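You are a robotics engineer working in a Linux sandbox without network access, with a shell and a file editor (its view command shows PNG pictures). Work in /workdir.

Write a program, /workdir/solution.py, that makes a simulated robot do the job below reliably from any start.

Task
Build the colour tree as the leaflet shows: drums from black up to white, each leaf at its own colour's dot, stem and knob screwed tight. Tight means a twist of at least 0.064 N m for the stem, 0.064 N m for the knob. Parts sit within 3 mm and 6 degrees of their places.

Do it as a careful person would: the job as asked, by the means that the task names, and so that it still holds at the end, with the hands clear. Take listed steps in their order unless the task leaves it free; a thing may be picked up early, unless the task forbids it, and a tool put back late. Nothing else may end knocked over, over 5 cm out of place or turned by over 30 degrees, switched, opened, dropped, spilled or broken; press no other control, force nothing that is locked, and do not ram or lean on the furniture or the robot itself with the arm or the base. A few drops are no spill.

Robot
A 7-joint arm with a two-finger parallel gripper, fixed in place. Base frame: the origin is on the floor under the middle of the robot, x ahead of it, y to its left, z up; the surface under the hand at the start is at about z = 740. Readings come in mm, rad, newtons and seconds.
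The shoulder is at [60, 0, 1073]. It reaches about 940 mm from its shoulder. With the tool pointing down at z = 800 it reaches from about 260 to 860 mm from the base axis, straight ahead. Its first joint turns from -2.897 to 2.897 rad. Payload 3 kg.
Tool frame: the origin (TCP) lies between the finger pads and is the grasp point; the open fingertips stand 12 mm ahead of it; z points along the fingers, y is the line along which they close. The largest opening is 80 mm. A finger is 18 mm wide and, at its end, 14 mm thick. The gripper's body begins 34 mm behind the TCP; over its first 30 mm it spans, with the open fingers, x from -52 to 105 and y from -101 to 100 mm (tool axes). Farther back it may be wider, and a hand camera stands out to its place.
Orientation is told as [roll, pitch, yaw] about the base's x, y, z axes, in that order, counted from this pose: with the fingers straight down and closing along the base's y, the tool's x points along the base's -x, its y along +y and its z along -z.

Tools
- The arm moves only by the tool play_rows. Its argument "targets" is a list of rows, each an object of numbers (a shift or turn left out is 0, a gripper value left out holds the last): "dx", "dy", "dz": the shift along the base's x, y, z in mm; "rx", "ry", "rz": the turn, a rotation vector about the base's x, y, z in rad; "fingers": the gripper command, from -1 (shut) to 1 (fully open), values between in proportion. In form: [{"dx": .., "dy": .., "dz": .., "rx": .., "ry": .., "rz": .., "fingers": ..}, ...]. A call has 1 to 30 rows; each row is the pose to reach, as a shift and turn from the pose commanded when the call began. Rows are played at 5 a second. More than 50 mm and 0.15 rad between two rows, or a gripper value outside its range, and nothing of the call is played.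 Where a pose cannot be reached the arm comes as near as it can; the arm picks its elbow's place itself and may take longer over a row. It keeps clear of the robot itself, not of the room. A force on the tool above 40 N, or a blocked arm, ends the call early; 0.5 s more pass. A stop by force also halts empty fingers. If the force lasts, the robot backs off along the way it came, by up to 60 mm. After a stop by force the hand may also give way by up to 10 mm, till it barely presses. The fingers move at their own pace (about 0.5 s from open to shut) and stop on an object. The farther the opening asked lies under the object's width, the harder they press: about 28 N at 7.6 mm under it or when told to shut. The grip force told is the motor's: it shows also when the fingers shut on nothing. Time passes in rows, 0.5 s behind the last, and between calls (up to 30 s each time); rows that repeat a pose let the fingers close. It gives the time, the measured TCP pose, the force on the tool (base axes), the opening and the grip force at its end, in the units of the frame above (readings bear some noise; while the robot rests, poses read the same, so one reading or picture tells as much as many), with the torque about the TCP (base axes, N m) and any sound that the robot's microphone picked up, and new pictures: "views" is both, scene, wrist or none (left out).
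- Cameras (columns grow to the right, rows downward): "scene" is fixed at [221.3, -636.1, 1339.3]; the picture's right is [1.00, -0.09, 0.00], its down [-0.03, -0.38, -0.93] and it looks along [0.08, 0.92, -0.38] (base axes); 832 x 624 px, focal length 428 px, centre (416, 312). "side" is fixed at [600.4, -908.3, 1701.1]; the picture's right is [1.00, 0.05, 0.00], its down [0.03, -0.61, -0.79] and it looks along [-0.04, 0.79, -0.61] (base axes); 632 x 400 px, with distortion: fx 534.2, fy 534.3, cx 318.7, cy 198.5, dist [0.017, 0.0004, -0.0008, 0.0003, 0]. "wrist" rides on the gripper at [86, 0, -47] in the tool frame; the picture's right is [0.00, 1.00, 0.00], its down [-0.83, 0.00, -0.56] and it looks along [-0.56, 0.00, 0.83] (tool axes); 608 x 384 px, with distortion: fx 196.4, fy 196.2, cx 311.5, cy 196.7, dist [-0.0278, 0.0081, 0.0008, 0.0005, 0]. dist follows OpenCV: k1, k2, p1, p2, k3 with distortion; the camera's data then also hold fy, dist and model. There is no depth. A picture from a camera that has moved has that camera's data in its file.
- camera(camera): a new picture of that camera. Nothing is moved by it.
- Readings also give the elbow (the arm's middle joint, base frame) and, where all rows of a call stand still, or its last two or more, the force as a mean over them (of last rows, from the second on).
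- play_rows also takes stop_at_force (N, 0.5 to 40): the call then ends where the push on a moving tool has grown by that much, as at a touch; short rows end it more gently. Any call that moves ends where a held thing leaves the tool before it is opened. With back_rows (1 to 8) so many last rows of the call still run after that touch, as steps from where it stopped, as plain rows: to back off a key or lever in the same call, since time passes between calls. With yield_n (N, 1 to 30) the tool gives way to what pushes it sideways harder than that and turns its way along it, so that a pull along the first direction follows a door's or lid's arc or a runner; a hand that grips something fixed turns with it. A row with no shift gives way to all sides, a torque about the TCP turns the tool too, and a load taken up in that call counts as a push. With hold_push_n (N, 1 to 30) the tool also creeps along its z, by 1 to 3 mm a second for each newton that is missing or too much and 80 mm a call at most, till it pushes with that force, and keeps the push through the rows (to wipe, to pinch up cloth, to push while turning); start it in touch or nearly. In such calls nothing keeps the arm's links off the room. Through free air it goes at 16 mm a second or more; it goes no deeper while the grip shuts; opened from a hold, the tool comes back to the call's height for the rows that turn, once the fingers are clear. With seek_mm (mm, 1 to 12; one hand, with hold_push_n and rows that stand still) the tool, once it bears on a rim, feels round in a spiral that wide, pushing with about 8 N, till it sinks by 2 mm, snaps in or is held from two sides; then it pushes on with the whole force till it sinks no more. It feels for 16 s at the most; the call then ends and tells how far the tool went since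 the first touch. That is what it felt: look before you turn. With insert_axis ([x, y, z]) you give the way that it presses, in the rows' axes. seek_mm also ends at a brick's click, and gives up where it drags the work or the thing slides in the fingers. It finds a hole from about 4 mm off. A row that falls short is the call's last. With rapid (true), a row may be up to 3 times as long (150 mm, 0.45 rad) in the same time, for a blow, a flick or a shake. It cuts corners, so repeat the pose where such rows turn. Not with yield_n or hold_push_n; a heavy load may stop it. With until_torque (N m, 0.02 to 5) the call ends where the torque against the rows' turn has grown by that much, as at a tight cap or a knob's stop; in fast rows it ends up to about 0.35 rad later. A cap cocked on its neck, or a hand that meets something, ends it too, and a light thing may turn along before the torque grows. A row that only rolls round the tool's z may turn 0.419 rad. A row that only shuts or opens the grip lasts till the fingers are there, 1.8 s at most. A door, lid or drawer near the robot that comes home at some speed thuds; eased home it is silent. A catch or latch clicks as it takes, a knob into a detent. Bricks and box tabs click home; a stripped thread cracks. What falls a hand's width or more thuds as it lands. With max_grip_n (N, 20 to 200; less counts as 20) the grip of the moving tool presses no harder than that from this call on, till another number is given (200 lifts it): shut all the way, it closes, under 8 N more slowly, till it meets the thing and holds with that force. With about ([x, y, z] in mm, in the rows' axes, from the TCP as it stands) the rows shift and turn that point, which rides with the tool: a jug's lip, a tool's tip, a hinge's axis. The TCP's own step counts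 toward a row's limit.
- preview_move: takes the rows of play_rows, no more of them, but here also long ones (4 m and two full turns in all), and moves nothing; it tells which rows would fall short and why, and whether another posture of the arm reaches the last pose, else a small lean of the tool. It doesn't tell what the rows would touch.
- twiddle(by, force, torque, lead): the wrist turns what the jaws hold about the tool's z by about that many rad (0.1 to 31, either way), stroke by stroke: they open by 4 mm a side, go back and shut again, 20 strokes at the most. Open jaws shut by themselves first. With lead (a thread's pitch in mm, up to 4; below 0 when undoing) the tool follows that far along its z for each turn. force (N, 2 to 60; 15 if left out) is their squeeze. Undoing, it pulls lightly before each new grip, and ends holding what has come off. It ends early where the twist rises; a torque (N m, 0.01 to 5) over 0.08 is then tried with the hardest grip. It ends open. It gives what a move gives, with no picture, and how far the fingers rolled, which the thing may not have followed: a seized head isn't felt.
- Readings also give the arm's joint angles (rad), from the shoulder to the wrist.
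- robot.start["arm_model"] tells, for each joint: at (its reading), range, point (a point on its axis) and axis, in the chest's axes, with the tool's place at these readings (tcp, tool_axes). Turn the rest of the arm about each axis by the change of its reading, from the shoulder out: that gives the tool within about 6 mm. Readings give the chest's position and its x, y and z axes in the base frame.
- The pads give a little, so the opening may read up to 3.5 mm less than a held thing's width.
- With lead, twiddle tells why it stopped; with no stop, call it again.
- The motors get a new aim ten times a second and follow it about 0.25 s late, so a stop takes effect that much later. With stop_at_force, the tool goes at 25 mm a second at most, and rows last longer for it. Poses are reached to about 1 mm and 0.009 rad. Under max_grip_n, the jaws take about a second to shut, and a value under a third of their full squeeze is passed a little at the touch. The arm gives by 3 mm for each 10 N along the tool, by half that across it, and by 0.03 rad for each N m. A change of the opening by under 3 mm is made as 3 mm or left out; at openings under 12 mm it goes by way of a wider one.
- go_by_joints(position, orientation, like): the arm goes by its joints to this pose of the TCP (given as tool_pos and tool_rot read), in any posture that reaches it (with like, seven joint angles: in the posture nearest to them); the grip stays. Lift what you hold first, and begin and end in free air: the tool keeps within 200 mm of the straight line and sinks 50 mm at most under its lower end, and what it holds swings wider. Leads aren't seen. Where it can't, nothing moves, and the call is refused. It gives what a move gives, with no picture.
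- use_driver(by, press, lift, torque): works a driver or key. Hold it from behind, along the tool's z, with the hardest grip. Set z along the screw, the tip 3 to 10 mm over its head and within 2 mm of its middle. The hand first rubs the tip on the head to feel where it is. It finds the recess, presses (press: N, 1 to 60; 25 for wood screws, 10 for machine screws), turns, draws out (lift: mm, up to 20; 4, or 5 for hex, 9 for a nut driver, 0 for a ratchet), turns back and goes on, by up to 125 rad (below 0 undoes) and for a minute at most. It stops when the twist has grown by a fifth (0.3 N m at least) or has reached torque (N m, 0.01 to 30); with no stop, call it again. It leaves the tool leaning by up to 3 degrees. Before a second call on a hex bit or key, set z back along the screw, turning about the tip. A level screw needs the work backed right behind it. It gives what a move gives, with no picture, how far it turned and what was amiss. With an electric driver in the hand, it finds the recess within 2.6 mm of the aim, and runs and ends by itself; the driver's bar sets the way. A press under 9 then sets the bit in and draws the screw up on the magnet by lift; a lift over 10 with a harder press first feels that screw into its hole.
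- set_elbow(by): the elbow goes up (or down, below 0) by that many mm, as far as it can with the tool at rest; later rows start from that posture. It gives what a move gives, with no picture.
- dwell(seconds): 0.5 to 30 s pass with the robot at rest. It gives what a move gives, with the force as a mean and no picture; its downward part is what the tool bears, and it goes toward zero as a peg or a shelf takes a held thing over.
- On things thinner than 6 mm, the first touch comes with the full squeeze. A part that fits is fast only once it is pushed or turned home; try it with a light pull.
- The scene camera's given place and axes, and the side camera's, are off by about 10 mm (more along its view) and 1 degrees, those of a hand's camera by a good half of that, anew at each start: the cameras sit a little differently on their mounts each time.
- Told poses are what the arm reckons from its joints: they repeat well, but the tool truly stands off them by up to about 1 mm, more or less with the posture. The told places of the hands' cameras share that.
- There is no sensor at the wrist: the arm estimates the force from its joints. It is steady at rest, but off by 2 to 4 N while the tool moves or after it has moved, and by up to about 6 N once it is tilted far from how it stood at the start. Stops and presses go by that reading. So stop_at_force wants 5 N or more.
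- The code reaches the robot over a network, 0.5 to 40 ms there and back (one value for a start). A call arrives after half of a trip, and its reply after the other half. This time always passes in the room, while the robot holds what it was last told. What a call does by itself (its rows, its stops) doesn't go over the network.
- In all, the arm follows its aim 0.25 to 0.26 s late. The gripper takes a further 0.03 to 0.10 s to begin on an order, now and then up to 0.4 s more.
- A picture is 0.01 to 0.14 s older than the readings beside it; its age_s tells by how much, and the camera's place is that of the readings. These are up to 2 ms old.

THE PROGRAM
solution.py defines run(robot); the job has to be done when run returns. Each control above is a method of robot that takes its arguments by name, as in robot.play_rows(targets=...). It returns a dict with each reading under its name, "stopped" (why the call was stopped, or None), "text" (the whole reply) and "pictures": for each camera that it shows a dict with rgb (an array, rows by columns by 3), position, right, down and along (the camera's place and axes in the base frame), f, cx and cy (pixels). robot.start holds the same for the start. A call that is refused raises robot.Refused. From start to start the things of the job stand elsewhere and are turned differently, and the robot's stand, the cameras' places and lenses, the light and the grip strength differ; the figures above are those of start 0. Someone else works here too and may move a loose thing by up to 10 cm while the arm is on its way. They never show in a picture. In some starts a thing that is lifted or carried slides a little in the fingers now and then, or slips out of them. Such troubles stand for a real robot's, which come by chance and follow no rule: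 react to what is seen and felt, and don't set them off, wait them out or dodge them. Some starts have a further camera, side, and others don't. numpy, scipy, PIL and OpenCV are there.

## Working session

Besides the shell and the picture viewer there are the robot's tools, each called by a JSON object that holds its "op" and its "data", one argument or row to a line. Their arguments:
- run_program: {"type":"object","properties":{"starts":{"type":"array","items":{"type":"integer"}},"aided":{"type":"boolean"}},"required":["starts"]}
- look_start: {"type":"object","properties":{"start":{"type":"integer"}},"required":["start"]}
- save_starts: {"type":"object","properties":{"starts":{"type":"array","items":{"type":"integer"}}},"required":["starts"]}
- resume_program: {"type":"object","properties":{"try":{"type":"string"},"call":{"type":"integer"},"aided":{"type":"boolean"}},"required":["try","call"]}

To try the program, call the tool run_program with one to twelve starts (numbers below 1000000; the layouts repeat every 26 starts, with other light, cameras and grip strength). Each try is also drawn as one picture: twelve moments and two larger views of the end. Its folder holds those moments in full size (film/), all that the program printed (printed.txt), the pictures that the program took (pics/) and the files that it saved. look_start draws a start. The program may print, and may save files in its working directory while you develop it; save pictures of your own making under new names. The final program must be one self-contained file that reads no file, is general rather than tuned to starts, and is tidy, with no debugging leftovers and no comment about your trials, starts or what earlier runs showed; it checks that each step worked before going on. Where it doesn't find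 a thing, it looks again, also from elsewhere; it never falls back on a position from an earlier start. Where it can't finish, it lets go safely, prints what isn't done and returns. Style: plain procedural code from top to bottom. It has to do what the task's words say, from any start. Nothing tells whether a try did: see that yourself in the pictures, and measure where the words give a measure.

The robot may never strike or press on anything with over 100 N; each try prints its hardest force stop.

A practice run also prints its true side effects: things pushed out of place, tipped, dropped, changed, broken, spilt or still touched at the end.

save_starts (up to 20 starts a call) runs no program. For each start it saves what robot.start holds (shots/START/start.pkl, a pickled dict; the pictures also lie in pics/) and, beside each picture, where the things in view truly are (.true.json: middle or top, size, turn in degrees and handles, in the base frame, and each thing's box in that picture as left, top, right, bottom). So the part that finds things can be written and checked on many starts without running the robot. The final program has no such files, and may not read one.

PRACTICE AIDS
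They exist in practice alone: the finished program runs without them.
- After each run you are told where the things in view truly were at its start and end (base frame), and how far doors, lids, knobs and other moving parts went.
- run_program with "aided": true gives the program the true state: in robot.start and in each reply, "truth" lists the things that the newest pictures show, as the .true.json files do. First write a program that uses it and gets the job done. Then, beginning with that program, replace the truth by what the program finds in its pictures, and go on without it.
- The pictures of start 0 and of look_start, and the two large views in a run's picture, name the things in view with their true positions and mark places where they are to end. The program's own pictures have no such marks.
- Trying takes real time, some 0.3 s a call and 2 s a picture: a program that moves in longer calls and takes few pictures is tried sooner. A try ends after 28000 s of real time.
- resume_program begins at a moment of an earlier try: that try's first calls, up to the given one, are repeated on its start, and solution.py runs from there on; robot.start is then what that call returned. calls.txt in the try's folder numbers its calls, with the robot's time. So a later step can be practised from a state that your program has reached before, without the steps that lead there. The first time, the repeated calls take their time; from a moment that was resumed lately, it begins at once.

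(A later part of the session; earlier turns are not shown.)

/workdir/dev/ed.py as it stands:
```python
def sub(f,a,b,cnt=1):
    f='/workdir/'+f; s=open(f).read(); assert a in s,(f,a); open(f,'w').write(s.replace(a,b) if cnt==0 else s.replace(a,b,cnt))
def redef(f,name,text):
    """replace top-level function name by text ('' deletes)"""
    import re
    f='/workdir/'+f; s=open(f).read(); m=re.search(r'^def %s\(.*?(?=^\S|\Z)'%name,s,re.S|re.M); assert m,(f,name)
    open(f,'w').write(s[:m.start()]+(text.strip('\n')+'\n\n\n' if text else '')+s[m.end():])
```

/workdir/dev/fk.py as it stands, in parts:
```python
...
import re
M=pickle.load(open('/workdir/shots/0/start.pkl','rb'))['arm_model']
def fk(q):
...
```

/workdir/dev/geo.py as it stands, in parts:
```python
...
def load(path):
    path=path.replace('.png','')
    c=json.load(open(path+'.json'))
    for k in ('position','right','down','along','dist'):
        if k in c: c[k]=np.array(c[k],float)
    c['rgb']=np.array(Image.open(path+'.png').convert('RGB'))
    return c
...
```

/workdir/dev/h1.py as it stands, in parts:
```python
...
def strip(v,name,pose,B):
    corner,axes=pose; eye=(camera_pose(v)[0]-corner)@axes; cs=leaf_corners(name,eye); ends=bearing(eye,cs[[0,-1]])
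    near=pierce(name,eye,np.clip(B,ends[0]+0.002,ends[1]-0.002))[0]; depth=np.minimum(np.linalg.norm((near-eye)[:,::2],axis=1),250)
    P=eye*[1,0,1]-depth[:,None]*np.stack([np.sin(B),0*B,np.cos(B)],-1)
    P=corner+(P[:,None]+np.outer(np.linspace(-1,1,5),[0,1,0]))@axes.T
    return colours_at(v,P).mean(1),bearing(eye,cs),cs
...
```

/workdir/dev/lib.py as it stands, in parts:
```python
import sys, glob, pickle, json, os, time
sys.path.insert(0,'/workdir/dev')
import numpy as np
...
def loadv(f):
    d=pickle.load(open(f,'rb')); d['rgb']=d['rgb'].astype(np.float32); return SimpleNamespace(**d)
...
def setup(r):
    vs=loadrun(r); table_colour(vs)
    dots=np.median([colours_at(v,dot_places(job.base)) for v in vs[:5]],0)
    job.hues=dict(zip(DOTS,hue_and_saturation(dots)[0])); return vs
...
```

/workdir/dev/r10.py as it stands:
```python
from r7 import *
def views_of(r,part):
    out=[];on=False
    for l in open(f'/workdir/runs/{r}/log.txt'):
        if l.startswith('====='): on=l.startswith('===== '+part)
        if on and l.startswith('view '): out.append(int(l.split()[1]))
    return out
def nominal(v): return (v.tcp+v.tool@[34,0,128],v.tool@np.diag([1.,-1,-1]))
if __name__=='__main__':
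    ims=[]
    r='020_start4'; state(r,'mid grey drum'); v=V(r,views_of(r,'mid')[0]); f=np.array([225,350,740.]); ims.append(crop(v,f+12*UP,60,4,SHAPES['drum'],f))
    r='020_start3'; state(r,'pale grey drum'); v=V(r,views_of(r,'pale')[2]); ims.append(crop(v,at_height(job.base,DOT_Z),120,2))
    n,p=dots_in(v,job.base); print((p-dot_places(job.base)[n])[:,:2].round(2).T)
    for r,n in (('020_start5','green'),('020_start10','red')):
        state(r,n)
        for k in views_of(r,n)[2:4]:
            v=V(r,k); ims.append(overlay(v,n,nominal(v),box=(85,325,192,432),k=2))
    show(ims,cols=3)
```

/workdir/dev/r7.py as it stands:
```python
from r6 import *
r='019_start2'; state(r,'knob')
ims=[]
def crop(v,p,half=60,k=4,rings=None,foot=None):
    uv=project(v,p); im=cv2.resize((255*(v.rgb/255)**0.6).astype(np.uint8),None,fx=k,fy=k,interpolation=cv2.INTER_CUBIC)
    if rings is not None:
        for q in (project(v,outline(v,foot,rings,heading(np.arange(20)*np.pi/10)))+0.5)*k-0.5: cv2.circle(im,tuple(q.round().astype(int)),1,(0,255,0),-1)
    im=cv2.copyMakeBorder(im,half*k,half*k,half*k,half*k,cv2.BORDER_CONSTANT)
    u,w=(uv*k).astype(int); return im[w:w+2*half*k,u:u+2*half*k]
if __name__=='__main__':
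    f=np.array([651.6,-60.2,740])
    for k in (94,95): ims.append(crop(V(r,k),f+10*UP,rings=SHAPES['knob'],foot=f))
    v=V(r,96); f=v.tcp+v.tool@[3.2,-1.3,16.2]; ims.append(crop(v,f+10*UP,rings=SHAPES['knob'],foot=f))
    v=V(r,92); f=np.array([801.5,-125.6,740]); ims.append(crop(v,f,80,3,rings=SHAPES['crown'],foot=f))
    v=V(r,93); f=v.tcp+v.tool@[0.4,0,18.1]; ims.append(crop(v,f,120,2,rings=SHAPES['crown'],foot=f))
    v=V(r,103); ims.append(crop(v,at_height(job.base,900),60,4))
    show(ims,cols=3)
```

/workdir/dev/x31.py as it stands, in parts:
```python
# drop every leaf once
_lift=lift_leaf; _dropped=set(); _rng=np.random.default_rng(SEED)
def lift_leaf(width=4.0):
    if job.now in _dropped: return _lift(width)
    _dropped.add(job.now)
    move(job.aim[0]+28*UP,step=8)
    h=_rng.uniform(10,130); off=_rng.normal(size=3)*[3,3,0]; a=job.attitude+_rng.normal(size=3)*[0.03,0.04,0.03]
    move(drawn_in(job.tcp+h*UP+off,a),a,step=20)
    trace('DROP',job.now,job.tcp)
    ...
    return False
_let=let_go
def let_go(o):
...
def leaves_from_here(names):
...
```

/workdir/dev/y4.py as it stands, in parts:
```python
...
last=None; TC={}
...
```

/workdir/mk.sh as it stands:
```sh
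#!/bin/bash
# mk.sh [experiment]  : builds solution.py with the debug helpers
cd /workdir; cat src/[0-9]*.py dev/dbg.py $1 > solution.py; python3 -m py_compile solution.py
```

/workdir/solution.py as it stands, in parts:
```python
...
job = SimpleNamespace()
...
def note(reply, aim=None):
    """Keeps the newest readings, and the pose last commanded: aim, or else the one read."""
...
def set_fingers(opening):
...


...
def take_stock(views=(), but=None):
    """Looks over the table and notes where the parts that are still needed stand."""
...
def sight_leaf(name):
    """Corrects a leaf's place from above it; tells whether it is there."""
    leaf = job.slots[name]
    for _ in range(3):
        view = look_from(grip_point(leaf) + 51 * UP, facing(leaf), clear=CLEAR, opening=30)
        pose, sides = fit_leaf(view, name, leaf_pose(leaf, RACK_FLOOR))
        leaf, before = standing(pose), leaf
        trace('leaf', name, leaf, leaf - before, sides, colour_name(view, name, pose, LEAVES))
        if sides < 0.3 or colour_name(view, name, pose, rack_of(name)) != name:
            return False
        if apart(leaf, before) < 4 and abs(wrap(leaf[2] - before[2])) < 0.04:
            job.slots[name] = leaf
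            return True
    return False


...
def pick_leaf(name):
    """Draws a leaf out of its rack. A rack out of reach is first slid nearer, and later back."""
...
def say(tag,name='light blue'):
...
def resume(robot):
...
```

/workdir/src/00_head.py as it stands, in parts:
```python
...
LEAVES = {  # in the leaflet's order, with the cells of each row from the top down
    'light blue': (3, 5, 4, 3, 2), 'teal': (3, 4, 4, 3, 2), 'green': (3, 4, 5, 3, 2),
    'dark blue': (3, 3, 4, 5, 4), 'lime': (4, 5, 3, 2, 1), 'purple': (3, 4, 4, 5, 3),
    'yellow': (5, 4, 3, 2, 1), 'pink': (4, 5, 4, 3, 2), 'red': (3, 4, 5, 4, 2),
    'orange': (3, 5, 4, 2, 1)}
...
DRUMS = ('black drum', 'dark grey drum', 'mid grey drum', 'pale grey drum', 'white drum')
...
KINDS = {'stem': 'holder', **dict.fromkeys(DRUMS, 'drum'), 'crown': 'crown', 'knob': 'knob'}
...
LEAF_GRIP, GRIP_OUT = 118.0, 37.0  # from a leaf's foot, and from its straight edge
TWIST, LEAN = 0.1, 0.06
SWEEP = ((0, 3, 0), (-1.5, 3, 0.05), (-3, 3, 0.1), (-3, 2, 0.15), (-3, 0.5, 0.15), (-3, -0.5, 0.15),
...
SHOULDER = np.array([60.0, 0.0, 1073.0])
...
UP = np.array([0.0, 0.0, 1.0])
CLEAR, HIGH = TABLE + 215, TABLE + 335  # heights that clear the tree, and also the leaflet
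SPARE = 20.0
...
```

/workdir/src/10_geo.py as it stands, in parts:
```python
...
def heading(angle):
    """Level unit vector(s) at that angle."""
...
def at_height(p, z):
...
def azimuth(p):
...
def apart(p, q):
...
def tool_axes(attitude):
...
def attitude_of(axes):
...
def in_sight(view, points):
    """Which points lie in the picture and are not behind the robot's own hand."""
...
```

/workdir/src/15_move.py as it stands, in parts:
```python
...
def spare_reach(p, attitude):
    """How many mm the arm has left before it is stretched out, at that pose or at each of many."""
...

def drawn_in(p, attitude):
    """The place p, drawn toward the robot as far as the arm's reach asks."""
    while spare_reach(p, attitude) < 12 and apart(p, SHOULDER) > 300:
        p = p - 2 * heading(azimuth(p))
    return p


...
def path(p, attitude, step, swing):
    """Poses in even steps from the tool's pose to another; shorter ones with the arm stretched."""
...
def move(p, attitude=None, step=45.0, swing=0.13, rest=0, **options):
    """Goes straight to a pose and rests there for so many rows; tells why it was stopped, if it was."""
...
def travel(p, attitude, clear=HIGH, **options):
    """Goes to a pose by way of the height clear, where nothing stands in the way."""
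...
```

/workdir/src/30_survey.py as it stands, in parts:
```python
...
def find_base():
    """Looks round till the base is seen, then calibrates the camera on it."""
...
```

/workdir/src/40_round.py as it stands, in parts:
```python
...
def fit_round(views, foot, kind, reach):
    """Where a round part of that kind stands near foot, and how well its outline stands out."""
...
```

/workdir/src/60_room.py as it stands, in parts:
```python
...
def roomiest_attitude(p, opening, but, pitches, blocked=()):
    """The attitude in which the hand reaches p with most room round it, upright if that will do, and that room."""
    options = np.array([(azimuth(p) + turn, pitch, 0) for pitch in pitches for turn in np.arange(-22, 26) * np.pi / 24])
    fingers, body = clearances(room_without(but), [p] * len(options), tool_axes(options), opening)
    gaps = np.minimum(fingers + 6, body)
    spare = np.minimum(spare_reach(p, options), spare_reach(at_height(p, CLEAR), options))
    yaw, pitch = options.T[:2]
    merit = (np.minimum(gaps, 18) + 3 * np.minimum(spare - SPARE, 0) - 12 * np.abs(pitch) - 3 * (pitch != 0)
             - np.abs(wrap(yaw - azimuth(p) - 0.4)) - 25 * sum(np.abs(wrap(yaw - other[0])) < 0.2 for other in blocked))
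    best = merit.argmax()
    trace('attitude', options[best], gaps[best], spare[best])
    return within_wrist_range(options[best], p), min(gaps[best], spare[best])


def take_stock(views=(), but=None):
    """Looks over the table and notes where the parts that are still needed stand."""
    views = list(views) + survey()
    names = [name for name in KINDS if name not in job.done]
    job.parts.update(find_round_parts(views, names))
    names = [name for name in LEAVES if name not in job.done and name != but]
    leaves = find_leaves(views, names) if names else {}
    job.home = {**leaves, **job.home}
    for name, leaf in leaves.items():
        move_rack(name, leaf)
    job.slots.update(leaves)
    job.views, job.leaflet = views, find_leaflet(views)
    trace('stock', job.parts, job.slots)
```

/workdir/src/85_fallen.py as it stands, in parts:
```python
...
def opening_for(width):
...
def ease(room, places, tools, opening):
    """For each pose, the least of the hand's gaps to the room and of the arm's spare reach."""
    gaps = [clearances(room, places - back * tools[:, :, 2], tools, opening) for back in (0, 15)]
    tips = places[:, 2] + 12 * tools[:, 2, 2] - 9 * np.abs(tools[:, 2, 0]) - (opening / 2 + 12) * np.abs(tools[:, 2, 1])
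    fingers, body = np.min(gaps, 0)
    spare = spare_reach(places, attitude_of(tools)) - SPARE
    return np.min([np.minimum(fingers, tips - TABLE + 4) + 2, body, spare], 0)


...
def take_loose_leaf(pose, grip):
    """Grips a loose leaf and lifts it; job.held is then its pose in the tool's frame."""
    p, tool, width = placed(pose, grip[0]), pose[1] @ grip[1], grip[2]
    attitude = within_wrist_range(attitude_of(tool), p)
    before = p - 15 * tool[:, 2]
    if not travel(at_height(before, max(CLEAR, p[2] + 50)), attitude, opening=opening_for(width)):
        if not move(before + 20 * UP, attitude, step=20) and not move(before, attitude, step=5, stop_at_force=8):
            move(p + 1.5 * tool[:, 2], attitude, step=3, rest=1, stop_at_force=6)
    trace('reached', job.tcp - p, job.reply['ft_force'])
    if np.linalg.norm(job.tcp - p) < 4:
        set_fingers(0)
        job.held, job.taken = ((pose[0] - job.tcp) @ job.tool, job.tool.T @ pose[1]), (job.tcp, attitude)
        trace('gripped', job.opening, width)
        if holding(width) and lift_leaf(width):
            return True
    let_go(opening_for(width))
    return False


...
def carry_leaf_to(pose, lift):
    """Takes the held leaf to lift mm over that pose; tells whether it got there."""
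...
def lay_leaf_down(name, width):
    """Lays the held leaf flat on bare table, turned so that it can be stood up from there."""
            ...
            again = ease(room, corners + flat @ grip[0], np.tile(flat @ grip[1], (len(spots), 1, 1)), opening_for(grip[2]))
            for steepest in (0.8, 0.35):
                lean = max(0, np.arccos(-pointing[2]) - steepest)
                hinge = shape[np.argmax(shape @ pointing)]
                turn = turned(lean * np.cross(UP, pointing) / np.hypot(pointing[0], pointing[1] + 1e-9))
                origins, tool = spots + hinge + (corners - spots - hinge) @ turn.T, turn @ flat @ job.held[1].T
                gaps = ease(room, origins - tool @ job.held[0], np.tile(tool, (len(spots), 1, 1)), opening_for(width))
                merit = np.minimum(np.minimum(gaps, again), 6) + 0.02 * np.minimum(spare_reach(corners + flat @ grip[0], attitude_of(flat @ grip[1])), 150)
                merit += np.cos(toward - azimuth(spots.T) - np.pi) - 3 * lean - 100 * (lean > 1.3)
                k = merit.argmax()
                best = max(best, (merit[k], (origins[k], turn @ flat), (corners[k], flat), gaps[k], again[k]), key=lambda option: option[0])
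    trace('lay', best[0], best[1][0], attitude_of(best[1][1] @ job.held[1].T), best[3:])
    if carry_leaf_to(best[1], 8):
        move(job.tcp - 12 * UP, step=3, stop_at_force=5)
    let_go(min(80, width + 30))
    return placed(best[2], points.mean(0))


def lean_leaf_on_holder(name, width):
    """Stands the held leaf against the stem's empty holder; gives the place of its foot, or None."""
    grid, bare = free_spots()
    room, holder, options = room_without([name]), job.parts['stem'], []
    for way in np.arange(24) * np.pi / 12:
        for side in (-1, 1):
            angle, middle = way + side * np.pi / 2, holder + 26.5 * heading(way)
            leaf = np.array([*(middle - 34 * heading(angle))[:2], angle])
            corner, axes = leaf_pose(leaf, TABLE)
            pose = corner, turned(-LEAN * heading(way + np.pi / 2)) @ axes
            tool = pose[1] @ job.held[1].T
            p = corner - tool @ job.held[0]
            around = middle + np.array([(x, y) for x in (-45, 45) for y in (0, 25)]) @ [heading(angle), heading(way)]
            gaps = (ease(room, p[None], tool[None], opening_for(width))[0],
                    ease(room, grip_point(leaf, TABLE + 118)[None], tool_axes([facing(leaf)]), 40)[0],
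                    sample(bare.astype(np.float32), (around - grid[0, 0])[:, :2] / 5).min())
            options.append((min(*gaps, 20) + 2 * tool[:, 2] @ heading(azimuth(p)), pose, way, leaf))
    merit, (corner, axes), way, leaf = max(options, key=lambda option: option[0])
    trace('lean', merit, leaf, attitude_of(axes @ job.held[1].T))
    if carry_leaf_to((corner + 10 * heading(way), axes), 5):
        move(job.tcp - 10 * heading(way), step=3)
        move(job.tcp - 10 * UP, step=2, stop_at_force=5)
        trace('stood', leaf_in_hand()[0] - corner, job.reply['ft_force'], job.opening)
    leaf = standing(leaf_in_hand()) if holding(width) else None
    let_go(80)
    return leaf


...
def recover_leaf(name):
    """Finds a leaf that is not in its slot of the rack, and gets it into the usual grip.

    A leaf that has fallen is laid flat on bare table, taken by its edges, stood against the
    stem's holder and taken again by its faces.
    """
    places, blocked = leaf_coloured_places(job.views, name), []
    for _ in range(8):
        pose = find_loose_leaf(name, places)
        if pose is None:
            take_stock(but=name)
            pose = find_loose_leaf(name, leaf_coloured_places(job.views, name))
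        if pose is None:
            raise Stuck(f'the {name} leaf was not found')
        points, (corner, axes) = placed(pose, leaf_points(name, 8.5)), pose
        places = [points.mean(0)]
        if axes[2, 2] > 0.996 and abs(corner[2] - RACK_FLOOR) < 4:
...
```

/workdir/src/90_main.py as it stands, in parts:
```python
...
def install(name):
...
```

```bash
cd /workdir && python3 - <<'E'
import pickle,glob
d=pickle.load(open(glob.glob('shots/*/start.pkl')[0],'rb'))
m=d['arm_model']
print({k:v for k,v in m.items() if k!='joints'} if isinstance(m,dict) else m)
for j in m['joints']: print(j)
import sys; sys.path.insert(0,'/workdir/dev')
from ed import *
sub('src/15_move.py','''def drawn_in(''','''def spare_bend(p, tools):
    """How many rad the wrist has left for bending the hand away from the robot, at each of many poses."""
    along = tools[:, :, 2]
    outward = heading(azimuth((p - 207 * along).T))
    inward = np.cross(np.cross(UP, outward), along)
    to_wrist = p - 207 * along + 88 * inward - SHOULDER
    length = np.linalg.norm(to_wrist, axis=1)
    forearm = np.arccos(-to_wrist[:, 2] / length) - np.arccos(np.clip((length ** 2 + 47620) / (786 * length), -1, 1)) - 0.21
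    beyond = np.arctan2(np.sum(along * outward, 1), -along[:, 2]) > forearm
    bend = np.arccos(np.sum(along * outward, 1) * np.sin(forearm) - along[:, 2] * np.cos(forearm))
    return 0.55 - bend * beyond


def drawn_in(''')
sub('src/85_fallen.py',"    spare = spare_reach(places, attitude_of(tools)) - SPARE\n","    spare = np.minimum(spare_reach(places, attitude_of(tools)) - SPARE, 100 * spare_bend(places, tools))\n")
sub('src/60_room.py',"    yaw, pitch = options.T[:2]\n","    spare = np.minimum(spare, SPARE + 100 * spare_bend(p, tool_axes(options)))\n    yaw, pitch = options.T[:2]\n")
sub('src/85_fallen.py',"np.cos(toward - azimuth(spots.T) - np.pi)","2 * np.cos(toward - azimuth(spots.T))")
sub('src/85_fallen.py',"+ 2 * tool[:, 2] @ heading(azimuth(p))","- 2 * tool[:, 2] @ heading(azimuth(p))")
E
cd dev; python3 - <<'E'
from lib import *
for r,z,a in ((545,755,(np.pi,0.785,0)),(545,900,(np.pi,0.785,0)),(700,755,(np.pi,0.785,0)),(850,755,(0,-0.8,0)),(545,755,(0,0.785,0)),(545,755,(1.57,0.785,0)),(450,755,(0,0,0)),(350,755,(0,0,0))):
    p=np.array([[60+r,0,z]],float); print(r,z,a,spare_bend(p,tool_axes([a])),spare_reach(p,[a]))
E
grep -n "^play" ../runs/029_start57/log.txt | sed -n '95,112p' | cut -c1-150
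```

```text
{'at': [0.97791, -0.31625, -0.04311, 2.363, -0.01187, 1.09589, 0.9437], 'range': [[-2.86234, 2.86234], [-1.72788, 1.72788], [-2.86234, 2.86234], [0.10472, 3.03687], [-2.86234, 2.86234], [-0.57596, 3.12414], [-3.64774, 2.07694]], 'point': [[60.0, 0.0, 0.0], [60.0, 0.0, 0.0], [5.1, -81.5, 300.3], [51.8, -18.5, 326.0], [275.2, 287.8, 223.2], [275.2, 287.8, 223.2], [326.6, 359.0, 116.1]], 'axis': [[0.0, 0.0, 1.0], [-0.8294, 0.5587, 0.0], [-0.1737, -0.2579, 0.9504], [-0.8057, 0.5921, 0.0134], [0.5213, 0.7198, -0.4584], [-0.809, 0.5877, 0.0028], [-0.003, 0.0005, -1.0]], 'slides': [False, False, False, False, False, False, False], 'tcp': [326.3, 359.1, 16.1], 'tool_axes': [[-1.0, 0.0012, 0.003], [0.0012, 1.0, 0.0005], [-0.003, 0.0005, -1.0]]}
196:play [ 366.2  522.8 1074.8] [ 4.147  0.002 -0.004] err [-0.092 -0.079 -0.2  ] F [2.7, 2.4, -2.4] 34.4  t 653.2 q3 -0.834
197:play [ 366.2  522.8 1084.7] [ 4.143  0.002 -0.004] err [ 0.     0.    -0.358] F [1.6, 0.7, -2.7] 34.4  t 653.9 q3 -0.833
199:play [ 366.   522.6 1074.4] [ 4.145  0.    -0.004] err [-0.292 -0.279 -0.6  ] F [1.5, 1.2, -2.4] 80.0  t 657.2 q3 0.04
202:play [ 406.3  429.4 1074.6] [ 2.947 -0.002 -0.002] err [-0.083 -0.084 -0.4  ] F [1.7, 1.6, -2.6] 80.0  t 659.8 q3 -0.04
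203:play [ 406.2  429.7 1074.7] [ 2.951 -0.002  0.   ] err [-0.183  0.216 -0.3  ] F [1.8, 2.2, -3.0] 80.0  t 660.9 q3 -0.04
206:play [ 334.5  358.4 1075.3] [1.744 0.    0.   ] err [0.636 0.125 0.3  ] F [3.3, 2.0, -0.8] 80.0  t 663.6 q3 0.01
207:play [ 334.5  358.5 1075.2] [1.747 0.002 0.   ] err [0.636 0.225 0.2  ] F [3.1, 2.0, -1.1] 80.0  t 664.7 q3 0.01
210:play [ 241.2  400.4 1074.6] [0.545 0.    0.   ] err [-0.016  0.336 -0.4  ] F [-0.7, 2.2, -2.7] 80.0  t 667.3 q3 0.305
212:play [ 241.4  400.2 1075.6] [0.541 0.    0.   ] err [0.184 0.136 0.6  ] F [0.9, 2.3, -2.3] 80.0  t 669.6 q3 0.042
215:play [ 246.1  501.6 1074.8] [-0.658 -0.003 -0.004] err [-0.493  0.043 -0.2  ] F [0.9, 1.0, -3.2] 80.0  t 672.1 q3 0.216
216:play [ 246.   501.5 1075. ] [-0.654 -0.002 -0.002] err [-0.593 -0.057  0.   ] F [1.0, 0.7, -3.0] 80.0  t 673.2 q3 0.215
222:play [ 279.4  433.4 1075.2] [ 3.176  0.62  -0.002] err [ 0.089 -0.584  0.2  ] F [1.6, 1.4, 0.4] 80.0  t 684.0 q3 0.154
223:play [ 288.2  415.9 1074.2] [4.201 0.789 0.002] err [ 0.006 -0.079 -0.8  ] F [-0.6, -0.7, -0.4] 80.0  t 686.1 q3 -0.328
225:play [288.4 415.8 954.6] [ 4.199  0.787 -0.002] err [ 0.206 -0.179 -0.4  ] F [0.8, 2.2, -1.1] 63.2  t 689.6 q3 0.197
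226:play [288.3 416.6 937.4] [4.202 0.778 0.002] err [  0.106   0.621 151.944] F [1.2, 0.6, -0.9] 63.2  t 690.8 q3 -0.197
228:play [289.2 416.9 930. ] [4.205 0.77  0.007] err [  1.006   0.921 144.544] F [1.4, -0.1, -1.9] 63.2  t 691.7 q3 -0.194
230:play [289.6 417.3 926. ] [4.201 0.759 0.   ] err [  1.406   1.321 140.544] F [0.0, 0.5, -0.6] 63.2  t 692.7 q3 -0.194
232:play [289.7 418.  920. ] [4.204 0.75  0.005] err [ 0.84   1.395 67.971] F [0.4, 1.3, -0.9] 63.2  t 694.0 q3 -0.192Traceback (most recent call last):
  File "<stdin>", line 5, in <module>
KeyError: 'joints'
Traceback (most recent call last):
  File "<stdin>", line 3, in <module>
NameError: name 'spare_bend' is not defined. Did you mean: 'spare_reach'?
```

```bash
cd /workdir && python3 - <<'E'
import sys; sys.path.insert(0,'/workdir/dev')
from ed import *
sub('src/15_move.py','''def drawn_in(''','''def spare_bend(p, tools):
    """How many rad the wrist has left for bending the hand away from the robot, at each of many poses."""
    along = tools[:, :, 2]
    outward = heading(azimuth((p - 207 * along).T))
    tilt = np.arctan2(np.sum(along * outward, 1), -along[:, 2])
    to_wrist = p - 207 * along + 88 * np.cross(np.cross(UP, outward), along) - SHOULDER
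    length = np.linalg.norm(to_wrist, axis=1)
    at_wrist = np.arccos(np.clip((length ** 2 + 47620) / (786 * length), -1, 1))
    forearm = np.arccos(-to_wrist[:, 2] / length) - at_wrist - 0.21
    bend = np.arccos(np.sum(along * outward, 1) * np.sin(forearm) - along[:, 2] * np.cos(forearm))
    return 0.55 - bend * (tilt > forearm)


def drawn_in(''')
sub('src/85_fallen.py',"    spare = spare_reach(places, attitude_of(tools)) - SPARE\n","    spare = np.minimum(spare_reach(places, attitude_of(tools)) - SPARE, 100 * spare_bend(places, tools))\n")
sub('src/60_room.py',"    yaw, pitch = options.T[:2]\n","    spare = np.minimum(spare, SPARE + 100 * spare_bend(p, tool_axes(options)))\n    yaw, pitch = options.T[:2]\n")
sub('src/85_fallen.py',"np.cos(toward - azimuth(spots.T) - np.pi)","2 * np.cos(toward - azimuth(spots.T))")
sub('src/85_fallen.py',"+ 2 * tool[:, 2] @ heading(azimuth(p))","- 2 * tool[:, 2] @ heading(azimuth(p))")
E
cd dev; python3 - <<'E'
from lib import *
for r,z,a in ((475,937,(np.pi,0.778,0)),(545,755,(np.pi,0.785,0)),(545,880,(np.pi,0.785,0)),(700,755,(np.pi,0.785,0)),(850,755,(0,-0.8,0)),(545,755,(0,0.785,0)),(545,755,(1.57,0.785,0)),(450,755,(0,0,0)),(350,755,(0,0,0))):
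    p=np.array([[60+r,0,z]],float); print(r,z,a,spare_bend(p,tool_axes([a])),spare_reach(p,[a]))
E
```

```text
475 937 (3.141592653589793, 0.778, 0) [-0.019] [445.27]
545 755 (3.141592653589793, 0.785, 0) [-0.319] [307.319]
545 880 (3.141592653589793, 0.785, 0) [-0.087] [363.417]
700 755 (3.141592653589793, 0.785, 0) [0.044] [172.795]
850 755 (0, -0.8, 0) [0.463] [34.374]
545 755 (0, 0.785, 0) [0.55] [78.501]
545 755 (1.57, 0.785, 0) [0.55] [215.042]
450 755 (0, 0, 0) [0.55] [338.364]
350 755 (0, 0, 0) [0.55] [432.457]
```

```bash
cd /workdir && cat > dev/x33.py <<'E'
_let=let_go
def let_go(o):
    if o==80 and job.opening>30:
        say('before')
        set_fingers(job.opening+8); say('opened'); note(job.robot.dwell(seconds=2),job.aim); say('2s')
    _let(o)
def run(robot):
    global LEAN
    resume(robot); job.leaflet=np.zeros((0,3)); take_stock(); job.now=name='light blue'
    print('holder',job.parts['stem'])
    pick_leaf(name)
    for LEAN in (0.06,0.03,0.015):
        lay_leaf_down(name,4)
        take_stock(but=name)
        try: recover_leaf(name); print('recovered',LEAN)
        except Stuck as e: print(e); break
E
sed -i 's/    for _ in range(8):\n        pose = find_loose/XX/' src/85_fallen.py; ./mk.sh "dev/st.py dev/x33.py"; python3 - <<'E'
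s=open('/workdir/solution.py').read().replace("    for _ in range(8):\n        pose = find_loose","    for _ in range(3):\n        pose = find_loose"); open('/workdir/solution.py','w').write(s)
E
```

```text
(no output)
```

{"op": "resume_program", "data": {
  "try": "025_start57",
  "call": 163,
  "aided": true
}}

```text
start 57: the program ran to its end; ended at 1123 s after 343 calls; force stops 0; side effects: tree leaf6 is still touched; picture: runs/030_start57/film.png
truly, at the start (base frame, mm): red colour leaf middle [731.0, 231.0, 813.0], turned -162.0 degrees; orange colour leaf middle [407.0, 591.0, 813.0], turned -160.0 degrees; yellow colour leaf middle [754.0, 159.0, 813.0], turned -162.0 degrees; lime colour leaf middle [447.0, 484.0, 813.0], turned -160.0 degrees; green colour leaf middle [394.0, 626.0, 813.0], turned -160.0 degrees; teal colour leaf middle [750.0, 197.0, 813.0], turned -162.0 degrees; light blue colour leaf middle [434.0, 520.0, 813.0], turned -160.0 degrees; dark blue colour leaf middle [765.0, 122.0, 813.0], turned -162.0 degrees; purple colour leaf middle [719.0, 267.0, 813.0], turned -162.0 degrees; pink colour leaf middle [421.0, 555.0, 813.0], turned -160.0 degrees; black drum middle [626.0, 60.0, 752.0], turned 68.0 degrees; dark grey drum middle [394.0, 257.0, 752.0], turned -56.0 degrees; mid grey drum middle [185.0, 457.0, 752.0], turned -148.0 degrees; pale grey drum middle [489.0, 159.0, 752.0], turned -176.0 degrees; white drum middle [316.0, 384.0, 752.0], turned -127.0 degrees; crown disc middle [705.0, -39.0, 747.0], turned 4.0 degrees
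truly, at the end (base frame, mm): red colour leaf middle [731.0, 231.0, 813.0], turned -162.0 degrees; orange colour leaf middle [407.0, 591.0, 813.0], turned -160.0 degrees; yellow colour leaf middle [754.0, 159.0, 813.0], turned -162.0 degrees; lime colour leaf middle [447.0, 484.0, 813.0], turned -160.0 degrees; green colour leaf middle [394.0, 626.0, 813.0], turned -160.0 degrees; teal colour leaf middle [750.0, 197.0, 813.0], turned -162.0 degrees; light blue colour leaf middle [215.0, 517.0, 955.0], turned 165.0 degrees; dark blue colour leaf middle [765.0, 122.0, 813.0], turned -162.0 degrees; purple colour leaf middle [719.0, 267.0, 813.0], turned -162.0 degrees; pink colour leaf middle [421.0, 555.0, 813.0], turned -160.0 degrees; black drum middle [559.0, 346.0, 776.0], turned 112.0 degrees; dark grey drum middle [558.0, 347.0, 800.0], turned -43.0 degrees; mid grey drum middle [558.0, 346.0, 824.0], turned 174.0 degrees; pale grey drum middle [558.0, 346.0, 848.0], turned -161.0 degrees; white drum middle [558.0, 346.0, 872.0], turned -150.0 degrees; crown disc middle [705.0, -39.0, 747.0], turned 4.0 degrees
holder [230.66941643 539.17153093 740.        ]
before ([217.0, 520.0, 807.0], 3, 165.0, [740.0, 873.0]) open 49.6 tcp [237.4 531.1 862.4] att [ 4.448 -0.841  0.   ]
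opened ([217.0, 520.0, 807.0], 3, 165.0, [740.0, 873.0]) open 57.6 tcp [237.4 531.1 862.5] att [ 4.448 -0.841  0.002]
2s ([217.0, 520.0, 807.0], 3, 165.0, [740.0, 873.0]) open 57.6 tcp [237.4 531.1 862.4] att [ 4.448 -0.841  0.002]
recovered 0.06
before ([218.0, 518.0, 807.0], 2, 165.0, [740.0, 874.0]) open 49.6 tcp [237.3 527.8 863.5] att [ 4.449 -0.813  0.005]
opened ([219.0, 518.0, 807.0], 2, 165.0, [740.0, 873.0]) open 57.6 tcp [236.4 528.  863.6] att [ 4.449 -0.813  0.005]
2s ([219.0, 518.0, 807.0], 2, 165.0, [740.0, 873.0]) open 57.6 tcp [236.4 528.  863.6] att [ 4.449 -0.813  0.005]
recovered 0.03
before ([217.0, 517.0, 807.0], 1, 165.0, [740.0, 873.0]) open 49.6 tcp [236.  526.1 863.2] att [ 4.435 -0.799  0.01 ]
opened ([198.0, 446.0, 742.0], 90, 165.0, [740.0, 744.0]) open 57.6 tcp [236.  526.1 863.2] att [ 4.435 -0.799  0.01 ]
2s ([198.0, 446.0, 742.0], 90, 165.0, [740.0, 744.0]) open 57.6 tcp [236.  526.1 863.2] att [ 4.435 -0.799  0.01 ]
before ([310.0, 386.0, 742.0], 90, 15.0, [740.0, 744.0]) open 66.8 tcp [299.8 389.5 752.3] att [ 1.829 -0.002 -0.002]
opened ([310.0, 386.0, 742.0], 90, 15.0, [740.0, 744.0]) open 74.8 tcp [299.8 389.5 752.3] att [ 1.829 -0.002 -0.002]
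2s ([310.0, 386.0, 742.0], 90, 15.0, [740.0, 744.0]) open 74.8 tcp [299.8 389.5 752.3] att [ 1.829 -0.002 -0.002]
before ([216.0, 517.0, 807.0], 1, 165.0, [740.0, 874.0]) open 49.6 tcp [235.3 525.9 862.5] att [ 4.449 -0.798  0.   ]
opened ([217.0, 521.0, 807.0], 5, 165.0, [740.0, 873.0]) open 57.6 tcp [235.3 525.9 862.5] att [ 4.448 -0.796  0.   ]
2s ([217.0, 521.0, 807.0], 5, 165.0, [740.0, 873.0]) open 57.6 tcp [235.2 525.9 862.5] att [ 4.448 -0.796  0.   ]
recovered 0.015
```

```bash
cd /workdir/dev && cat > g4.py <<'E'
from r10 import *
import lib
lib.trace=lambda *a:None
for r in ('029_start57','030_start57'):
    vs=setup('025_start57'); vs=[loadv(f) for f in sorted(glob.glob(f'/workdir/runs/{r}/view*.pkl'))]
    f0=np.array([230.7,539.2,740]); out=[]
    for k,v in enumerate(vs):
        if in_sight(v,f0) and apart(v.place,f0)<260:
            f,s=fit_round([v],fit_round([v],f0,'holder',9.)[0],'holder',2.)
            if s>0.15: out.append('%d:(%.1f,%.1f)%.2f'%(k,f[0],f[1],s))
    print(r,' '.join(out[:60]))
E
python3 g4.py; grep "sight stem\|held stem" ../runs/025_start57/log.txt
```

```text
029_start57 1:(232.0,535.5)0.39 2:(239.0,539.2)0.20 3:(231.8,534.7)0.46 4:(232.7,534.5)0.35 11:(232.5,535.0)0.40 12:(239.2,539.5)0.22 13:(231.8,534.4)0.47 14:(232.7,534.2)0.38 21:(231.8,535.3)0.40 22:(238.5,539.7)0.21 23:(231.6,534.6)0.46 24:(232.7,534.6)0.37 31:(232.3,535.0)0.41 32:(231.9,536.4)0.57 33:(230.9,531.3)0.18 34:(232.3,535.4)0.35 37:(232.8,535.3)0.39 38:(232.2,535.1)0.38 39:(231.5,535.2)0.34 42:(232.3,535.0)0.42 43:(232.5,534.6)0.31 44:(232.0,534.5)0.38 45:(231.7,535.0)0.35 48:(231.7,535.2)0.35 49:(232.2,535.1)0.38 50:(231.7,535.2)0.39 53:(232.3,535.1)0.41 54:(232.1,534.9)0.37 55:(231.9,534.9)0.38 56:(232.1,535.5)0.37 59:(231.8,535.5)0.39 60:(232.2,534.8)0.35 61:(231.9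,535.3)0.41 62:(231.5,535.5)0.35 65:(231.7,536.0)0.38 66:(232.2,534.9)0.36 67:(232.0,534.9)0.38 68:(232.0,535.4)0.38 71:(232.1,535.6)0.41 72:(232.4,534.9)0.37 73:(231.8,534.8)0.38 76:(233.0,535.6)0.40 77:(238.7,539.1)0.21 78:(231.9,534.7)0.46 79:(232.5,534.4)0.37 86:(233.1,535.5)0.38 87:(239.1,539.7)0.23 88:(231.7,534.5)0.46 89:(232.3,534.4)0.36 101:(233.1,536.4)0.48 110:(233.7,534.6)0.39 112:(232.6,531.7)0.18 113:(233.7,536.3)0.50 117:(233.5,531.3)0.16 118:(233.6,536.4)0.50 121:(233.5,534.8)0.36 123:(233.2,534.8)0.24 124:(233.5,536.5)0.51 127:(233.5,534.3)0.39 129:(233.9,534.8)0.25
030_start57 1:(232.0,535.5)0.39 2:(239.0,539.2)0.20 3:(231.8,534.7)0.45 4:(232.4,534.6)0.36 11:(232.0,535.9)0.42 12:(238.7,538.9)0.21 13:(231.8,534.8)0.46 14:(232.4,534.5)0.36 24:(235.0,540.9)0.20 25:(234.8,541.0)0.20 26:(235.0,541.1)0.20 28:(233.3,540.9)0.38 29:(233.9,541.1)0.26 30:(233.9,540.7)0.47 31:(234.2,539.8)0.33 36:(234.0,541.0)0.44 39:(234.0,541.4)0.42 40:(234.5,542.1)0.49 41:(234.7,541.1)0.21 42:(234.7,541.1)0.22 43:(234.8,541.1)0.24 45:(233.9,541.6)0.40 46:(234.2,541.2)0.27 47:(234.0,540.9)0.47 48:(234.4,540.7)0.34 58:(234.4,540.9)0.22 59:(234.4,541.2)0.26 60:(234.3,541.1)0.26 61:(233.8,540.9)0.23 62:(234.6,541.4)0.32 63:(234.9,541.4)0.35 64:(234.2,541.6)0.31 65:(235.0,541.1)0.29 69:(233.6,542.0)0.46 72:(234.3,541.3)0.39 73:(235.0,541.6)0.45 74:(234.8,541.4)0.20 75:(234.6,540.9)0.19 76:(234.7,541.2)0.20
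sight stem [230.869 538.572 740.   ] [-1.1  4.   0. ] 0.428
sight stem [230.669 539.172 740.   ] [-0.2  0.6  0. ] 0.397
held stem [ -0.118  -0.    144.1  ] 11.2
```

```bash
cd /workdir && python3 - <<'E'
import sys; sys.path.insert(0,'/workdir/dev')
from ed import *
sub('src/60_room.py',"names = [name for name in KINDS if name not in job.done]","names = [name for name in KINDS if name not in job.done or name == 'stem']")
sub('src/00_head.py',"LEAN = 0.1, 0.06","LEAN = 0.1, 0.05")
sub('src/85_fallen.py',"holder + 26.5 * heading(way)","holder + 24 * heading(way)")
sub('src/85_fallen.py',"carry_leaf_to((corner + 10 * heading(way), axes), 5)","carry_leaf_to((corner + 14 * heading(way), axes), 4)")
sub('src/85_fallen.py',"        move(job.tcp - 10 * heading(way), step=3)\n        move(job.tcp - 10 * UP, step=2, stop_at_force=5)","        move(job.tcp - 14 * heading(way), step=2)\n        move(job.tcp - 10 * UP, step=1, stop_at_force=5)")
sub('src/85_fallen.py',"    if carry_leaf_to(best[1], 8):\n        move(job.tcp - 12 * UP, step=3, stop_at_force=5)","    if carry_leaf_to(best[1], 6):\n        move(job.tcp - 10 * UP, step=1, stop_at_force=5)")
sub('src/85_fallen.py','''    if not travel(at_height(before, max(CLEAR, p[2] + 50)), attitude, opening=opening_for(width)):
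        if not move(before + 20 * UP, attitude, step=20) and not move(before, attitude, step=5, stop_at_force=8):
            move(p + 1.5 * tool[:, 2], attitude, step=3, rest=1, stop_at_force=6)
''','''    stopped = travel(drawn_in(at_height(before, max(CLEAR, p[2] + 50)), attitude), attitude, opening=opening_for(width))
    stopped = stopped or move(before + 25 * UP, attitude, step=20) or move(before, attitude, step=5, stop_at_force=8)
    stopped = stopped or move(p - 4 * tool[:, 2], attitude, step=3, stop_at_force=6)
    if not stopped and move(p + 2 * tool[:, 2], attitude, step=1, rest=1, stop_at_force=5):
        move(job.tcp - 0.4 * tool[:, 2], attitude)
''')
E
cat > dev/x34.py <<'E'
def run(robot):
    global _rng
    job.robot, job.mount = robot, np.zeros(7)
    job.parts, job.slots, job.home, job.done = {}, {}, {}, []
    note(robot.start)
    _rng=np.random.default_rng(int(abs(job.tcp[0])*10))
    take_stock(find_base())
    for name in ['stem',*DRUMS]: install(name)
    leaves_from_here(list(LEAVES))
E
echo "SEED=0" > dev/seed.py; ./mk.sh "dev/seed.py dev/x31.py dev/x34.py"
cat > rs.py <<'E'
#!/usr/bin/env python3
# rs.py NNN : summary of the recoveries in a batch
import sys,glob,re
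for r in sorted(glob.glob('/workdir/runs/%s_*'%sys.argv[1])):
    print(r[14:], [l.strip() for l in open(r+'/printed.txt') if not l.strip().endswith(' ok')][-6:]); out=[]; name=None; last=None
    def flush():
        if out: print('  ',name+':',' '.join(out))
    for l in open(r+'/log.txt'):
        w=l.split()
        if l.startswith('====='): flush(); out=[]; name=' '.join(w[1:-1]); last=None
        elif l.startswith('true '):
            m=re.search(r'\[([^\]]*)\] \[[^\]]*\] tilt (\S+)',l); last=([float(x) for x in m[1].split(',')],float(m[2]))
        elif l.startswith('DROP'): out.append('DROP')
        elif l.startswith('loose'):
            m=re.search(r'\[([^\]]*)\] tilt (\S+) yaw \S+ (\S+)',l); c=[float(x) for x in m[1].split()]
            e=sum((a-b)**2 for a,b in zip(c,last[0]))**.5 if last else -1
            out.append('|z%.0f t%.0f e%.0f/%.0f q%.1f'%(last[0][2],last[1],e,float(m[2])-last[1],float(m[3])) if last else '|?')
        elif l.startswith('grip '): out.append('none' if 'None' in l else 'g%.0f'%float(w[1]))
        elif l.startswith('reached'):
            d=[float(x) for x in re.search(r'\[([^\]]*)\]',l)[1].split()]
            if sum(x*x for x in d)>16: out.append('BLOCKED%.0f'%sum(x*x for x in d)**.5)
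        elif l.startswith('gripped'): out.append('%.0f/%.0f'%(float(w[1]),float(w[2])))
        elif l.startswith('lay'): out.append('lay%.0f'%float(w[1]))
        elif l.startswith('lean'): out.append('lean%.0f'%float(w[1]))
        elif l.startswith('short') and out[-1:]!=['short']: out.append('short')
        elif 'left the tool' in l: out.append('LOST')
        elif 'passed its limit' in l: out.append('40N')
        elif l.startswith('seat') and out: out.append('seat%.0f'%float(re.search(r' (-?[\d.]+) \[',l)[1]))
    flush()
E
chmod +x rs.py
```

```text
(no output)
```

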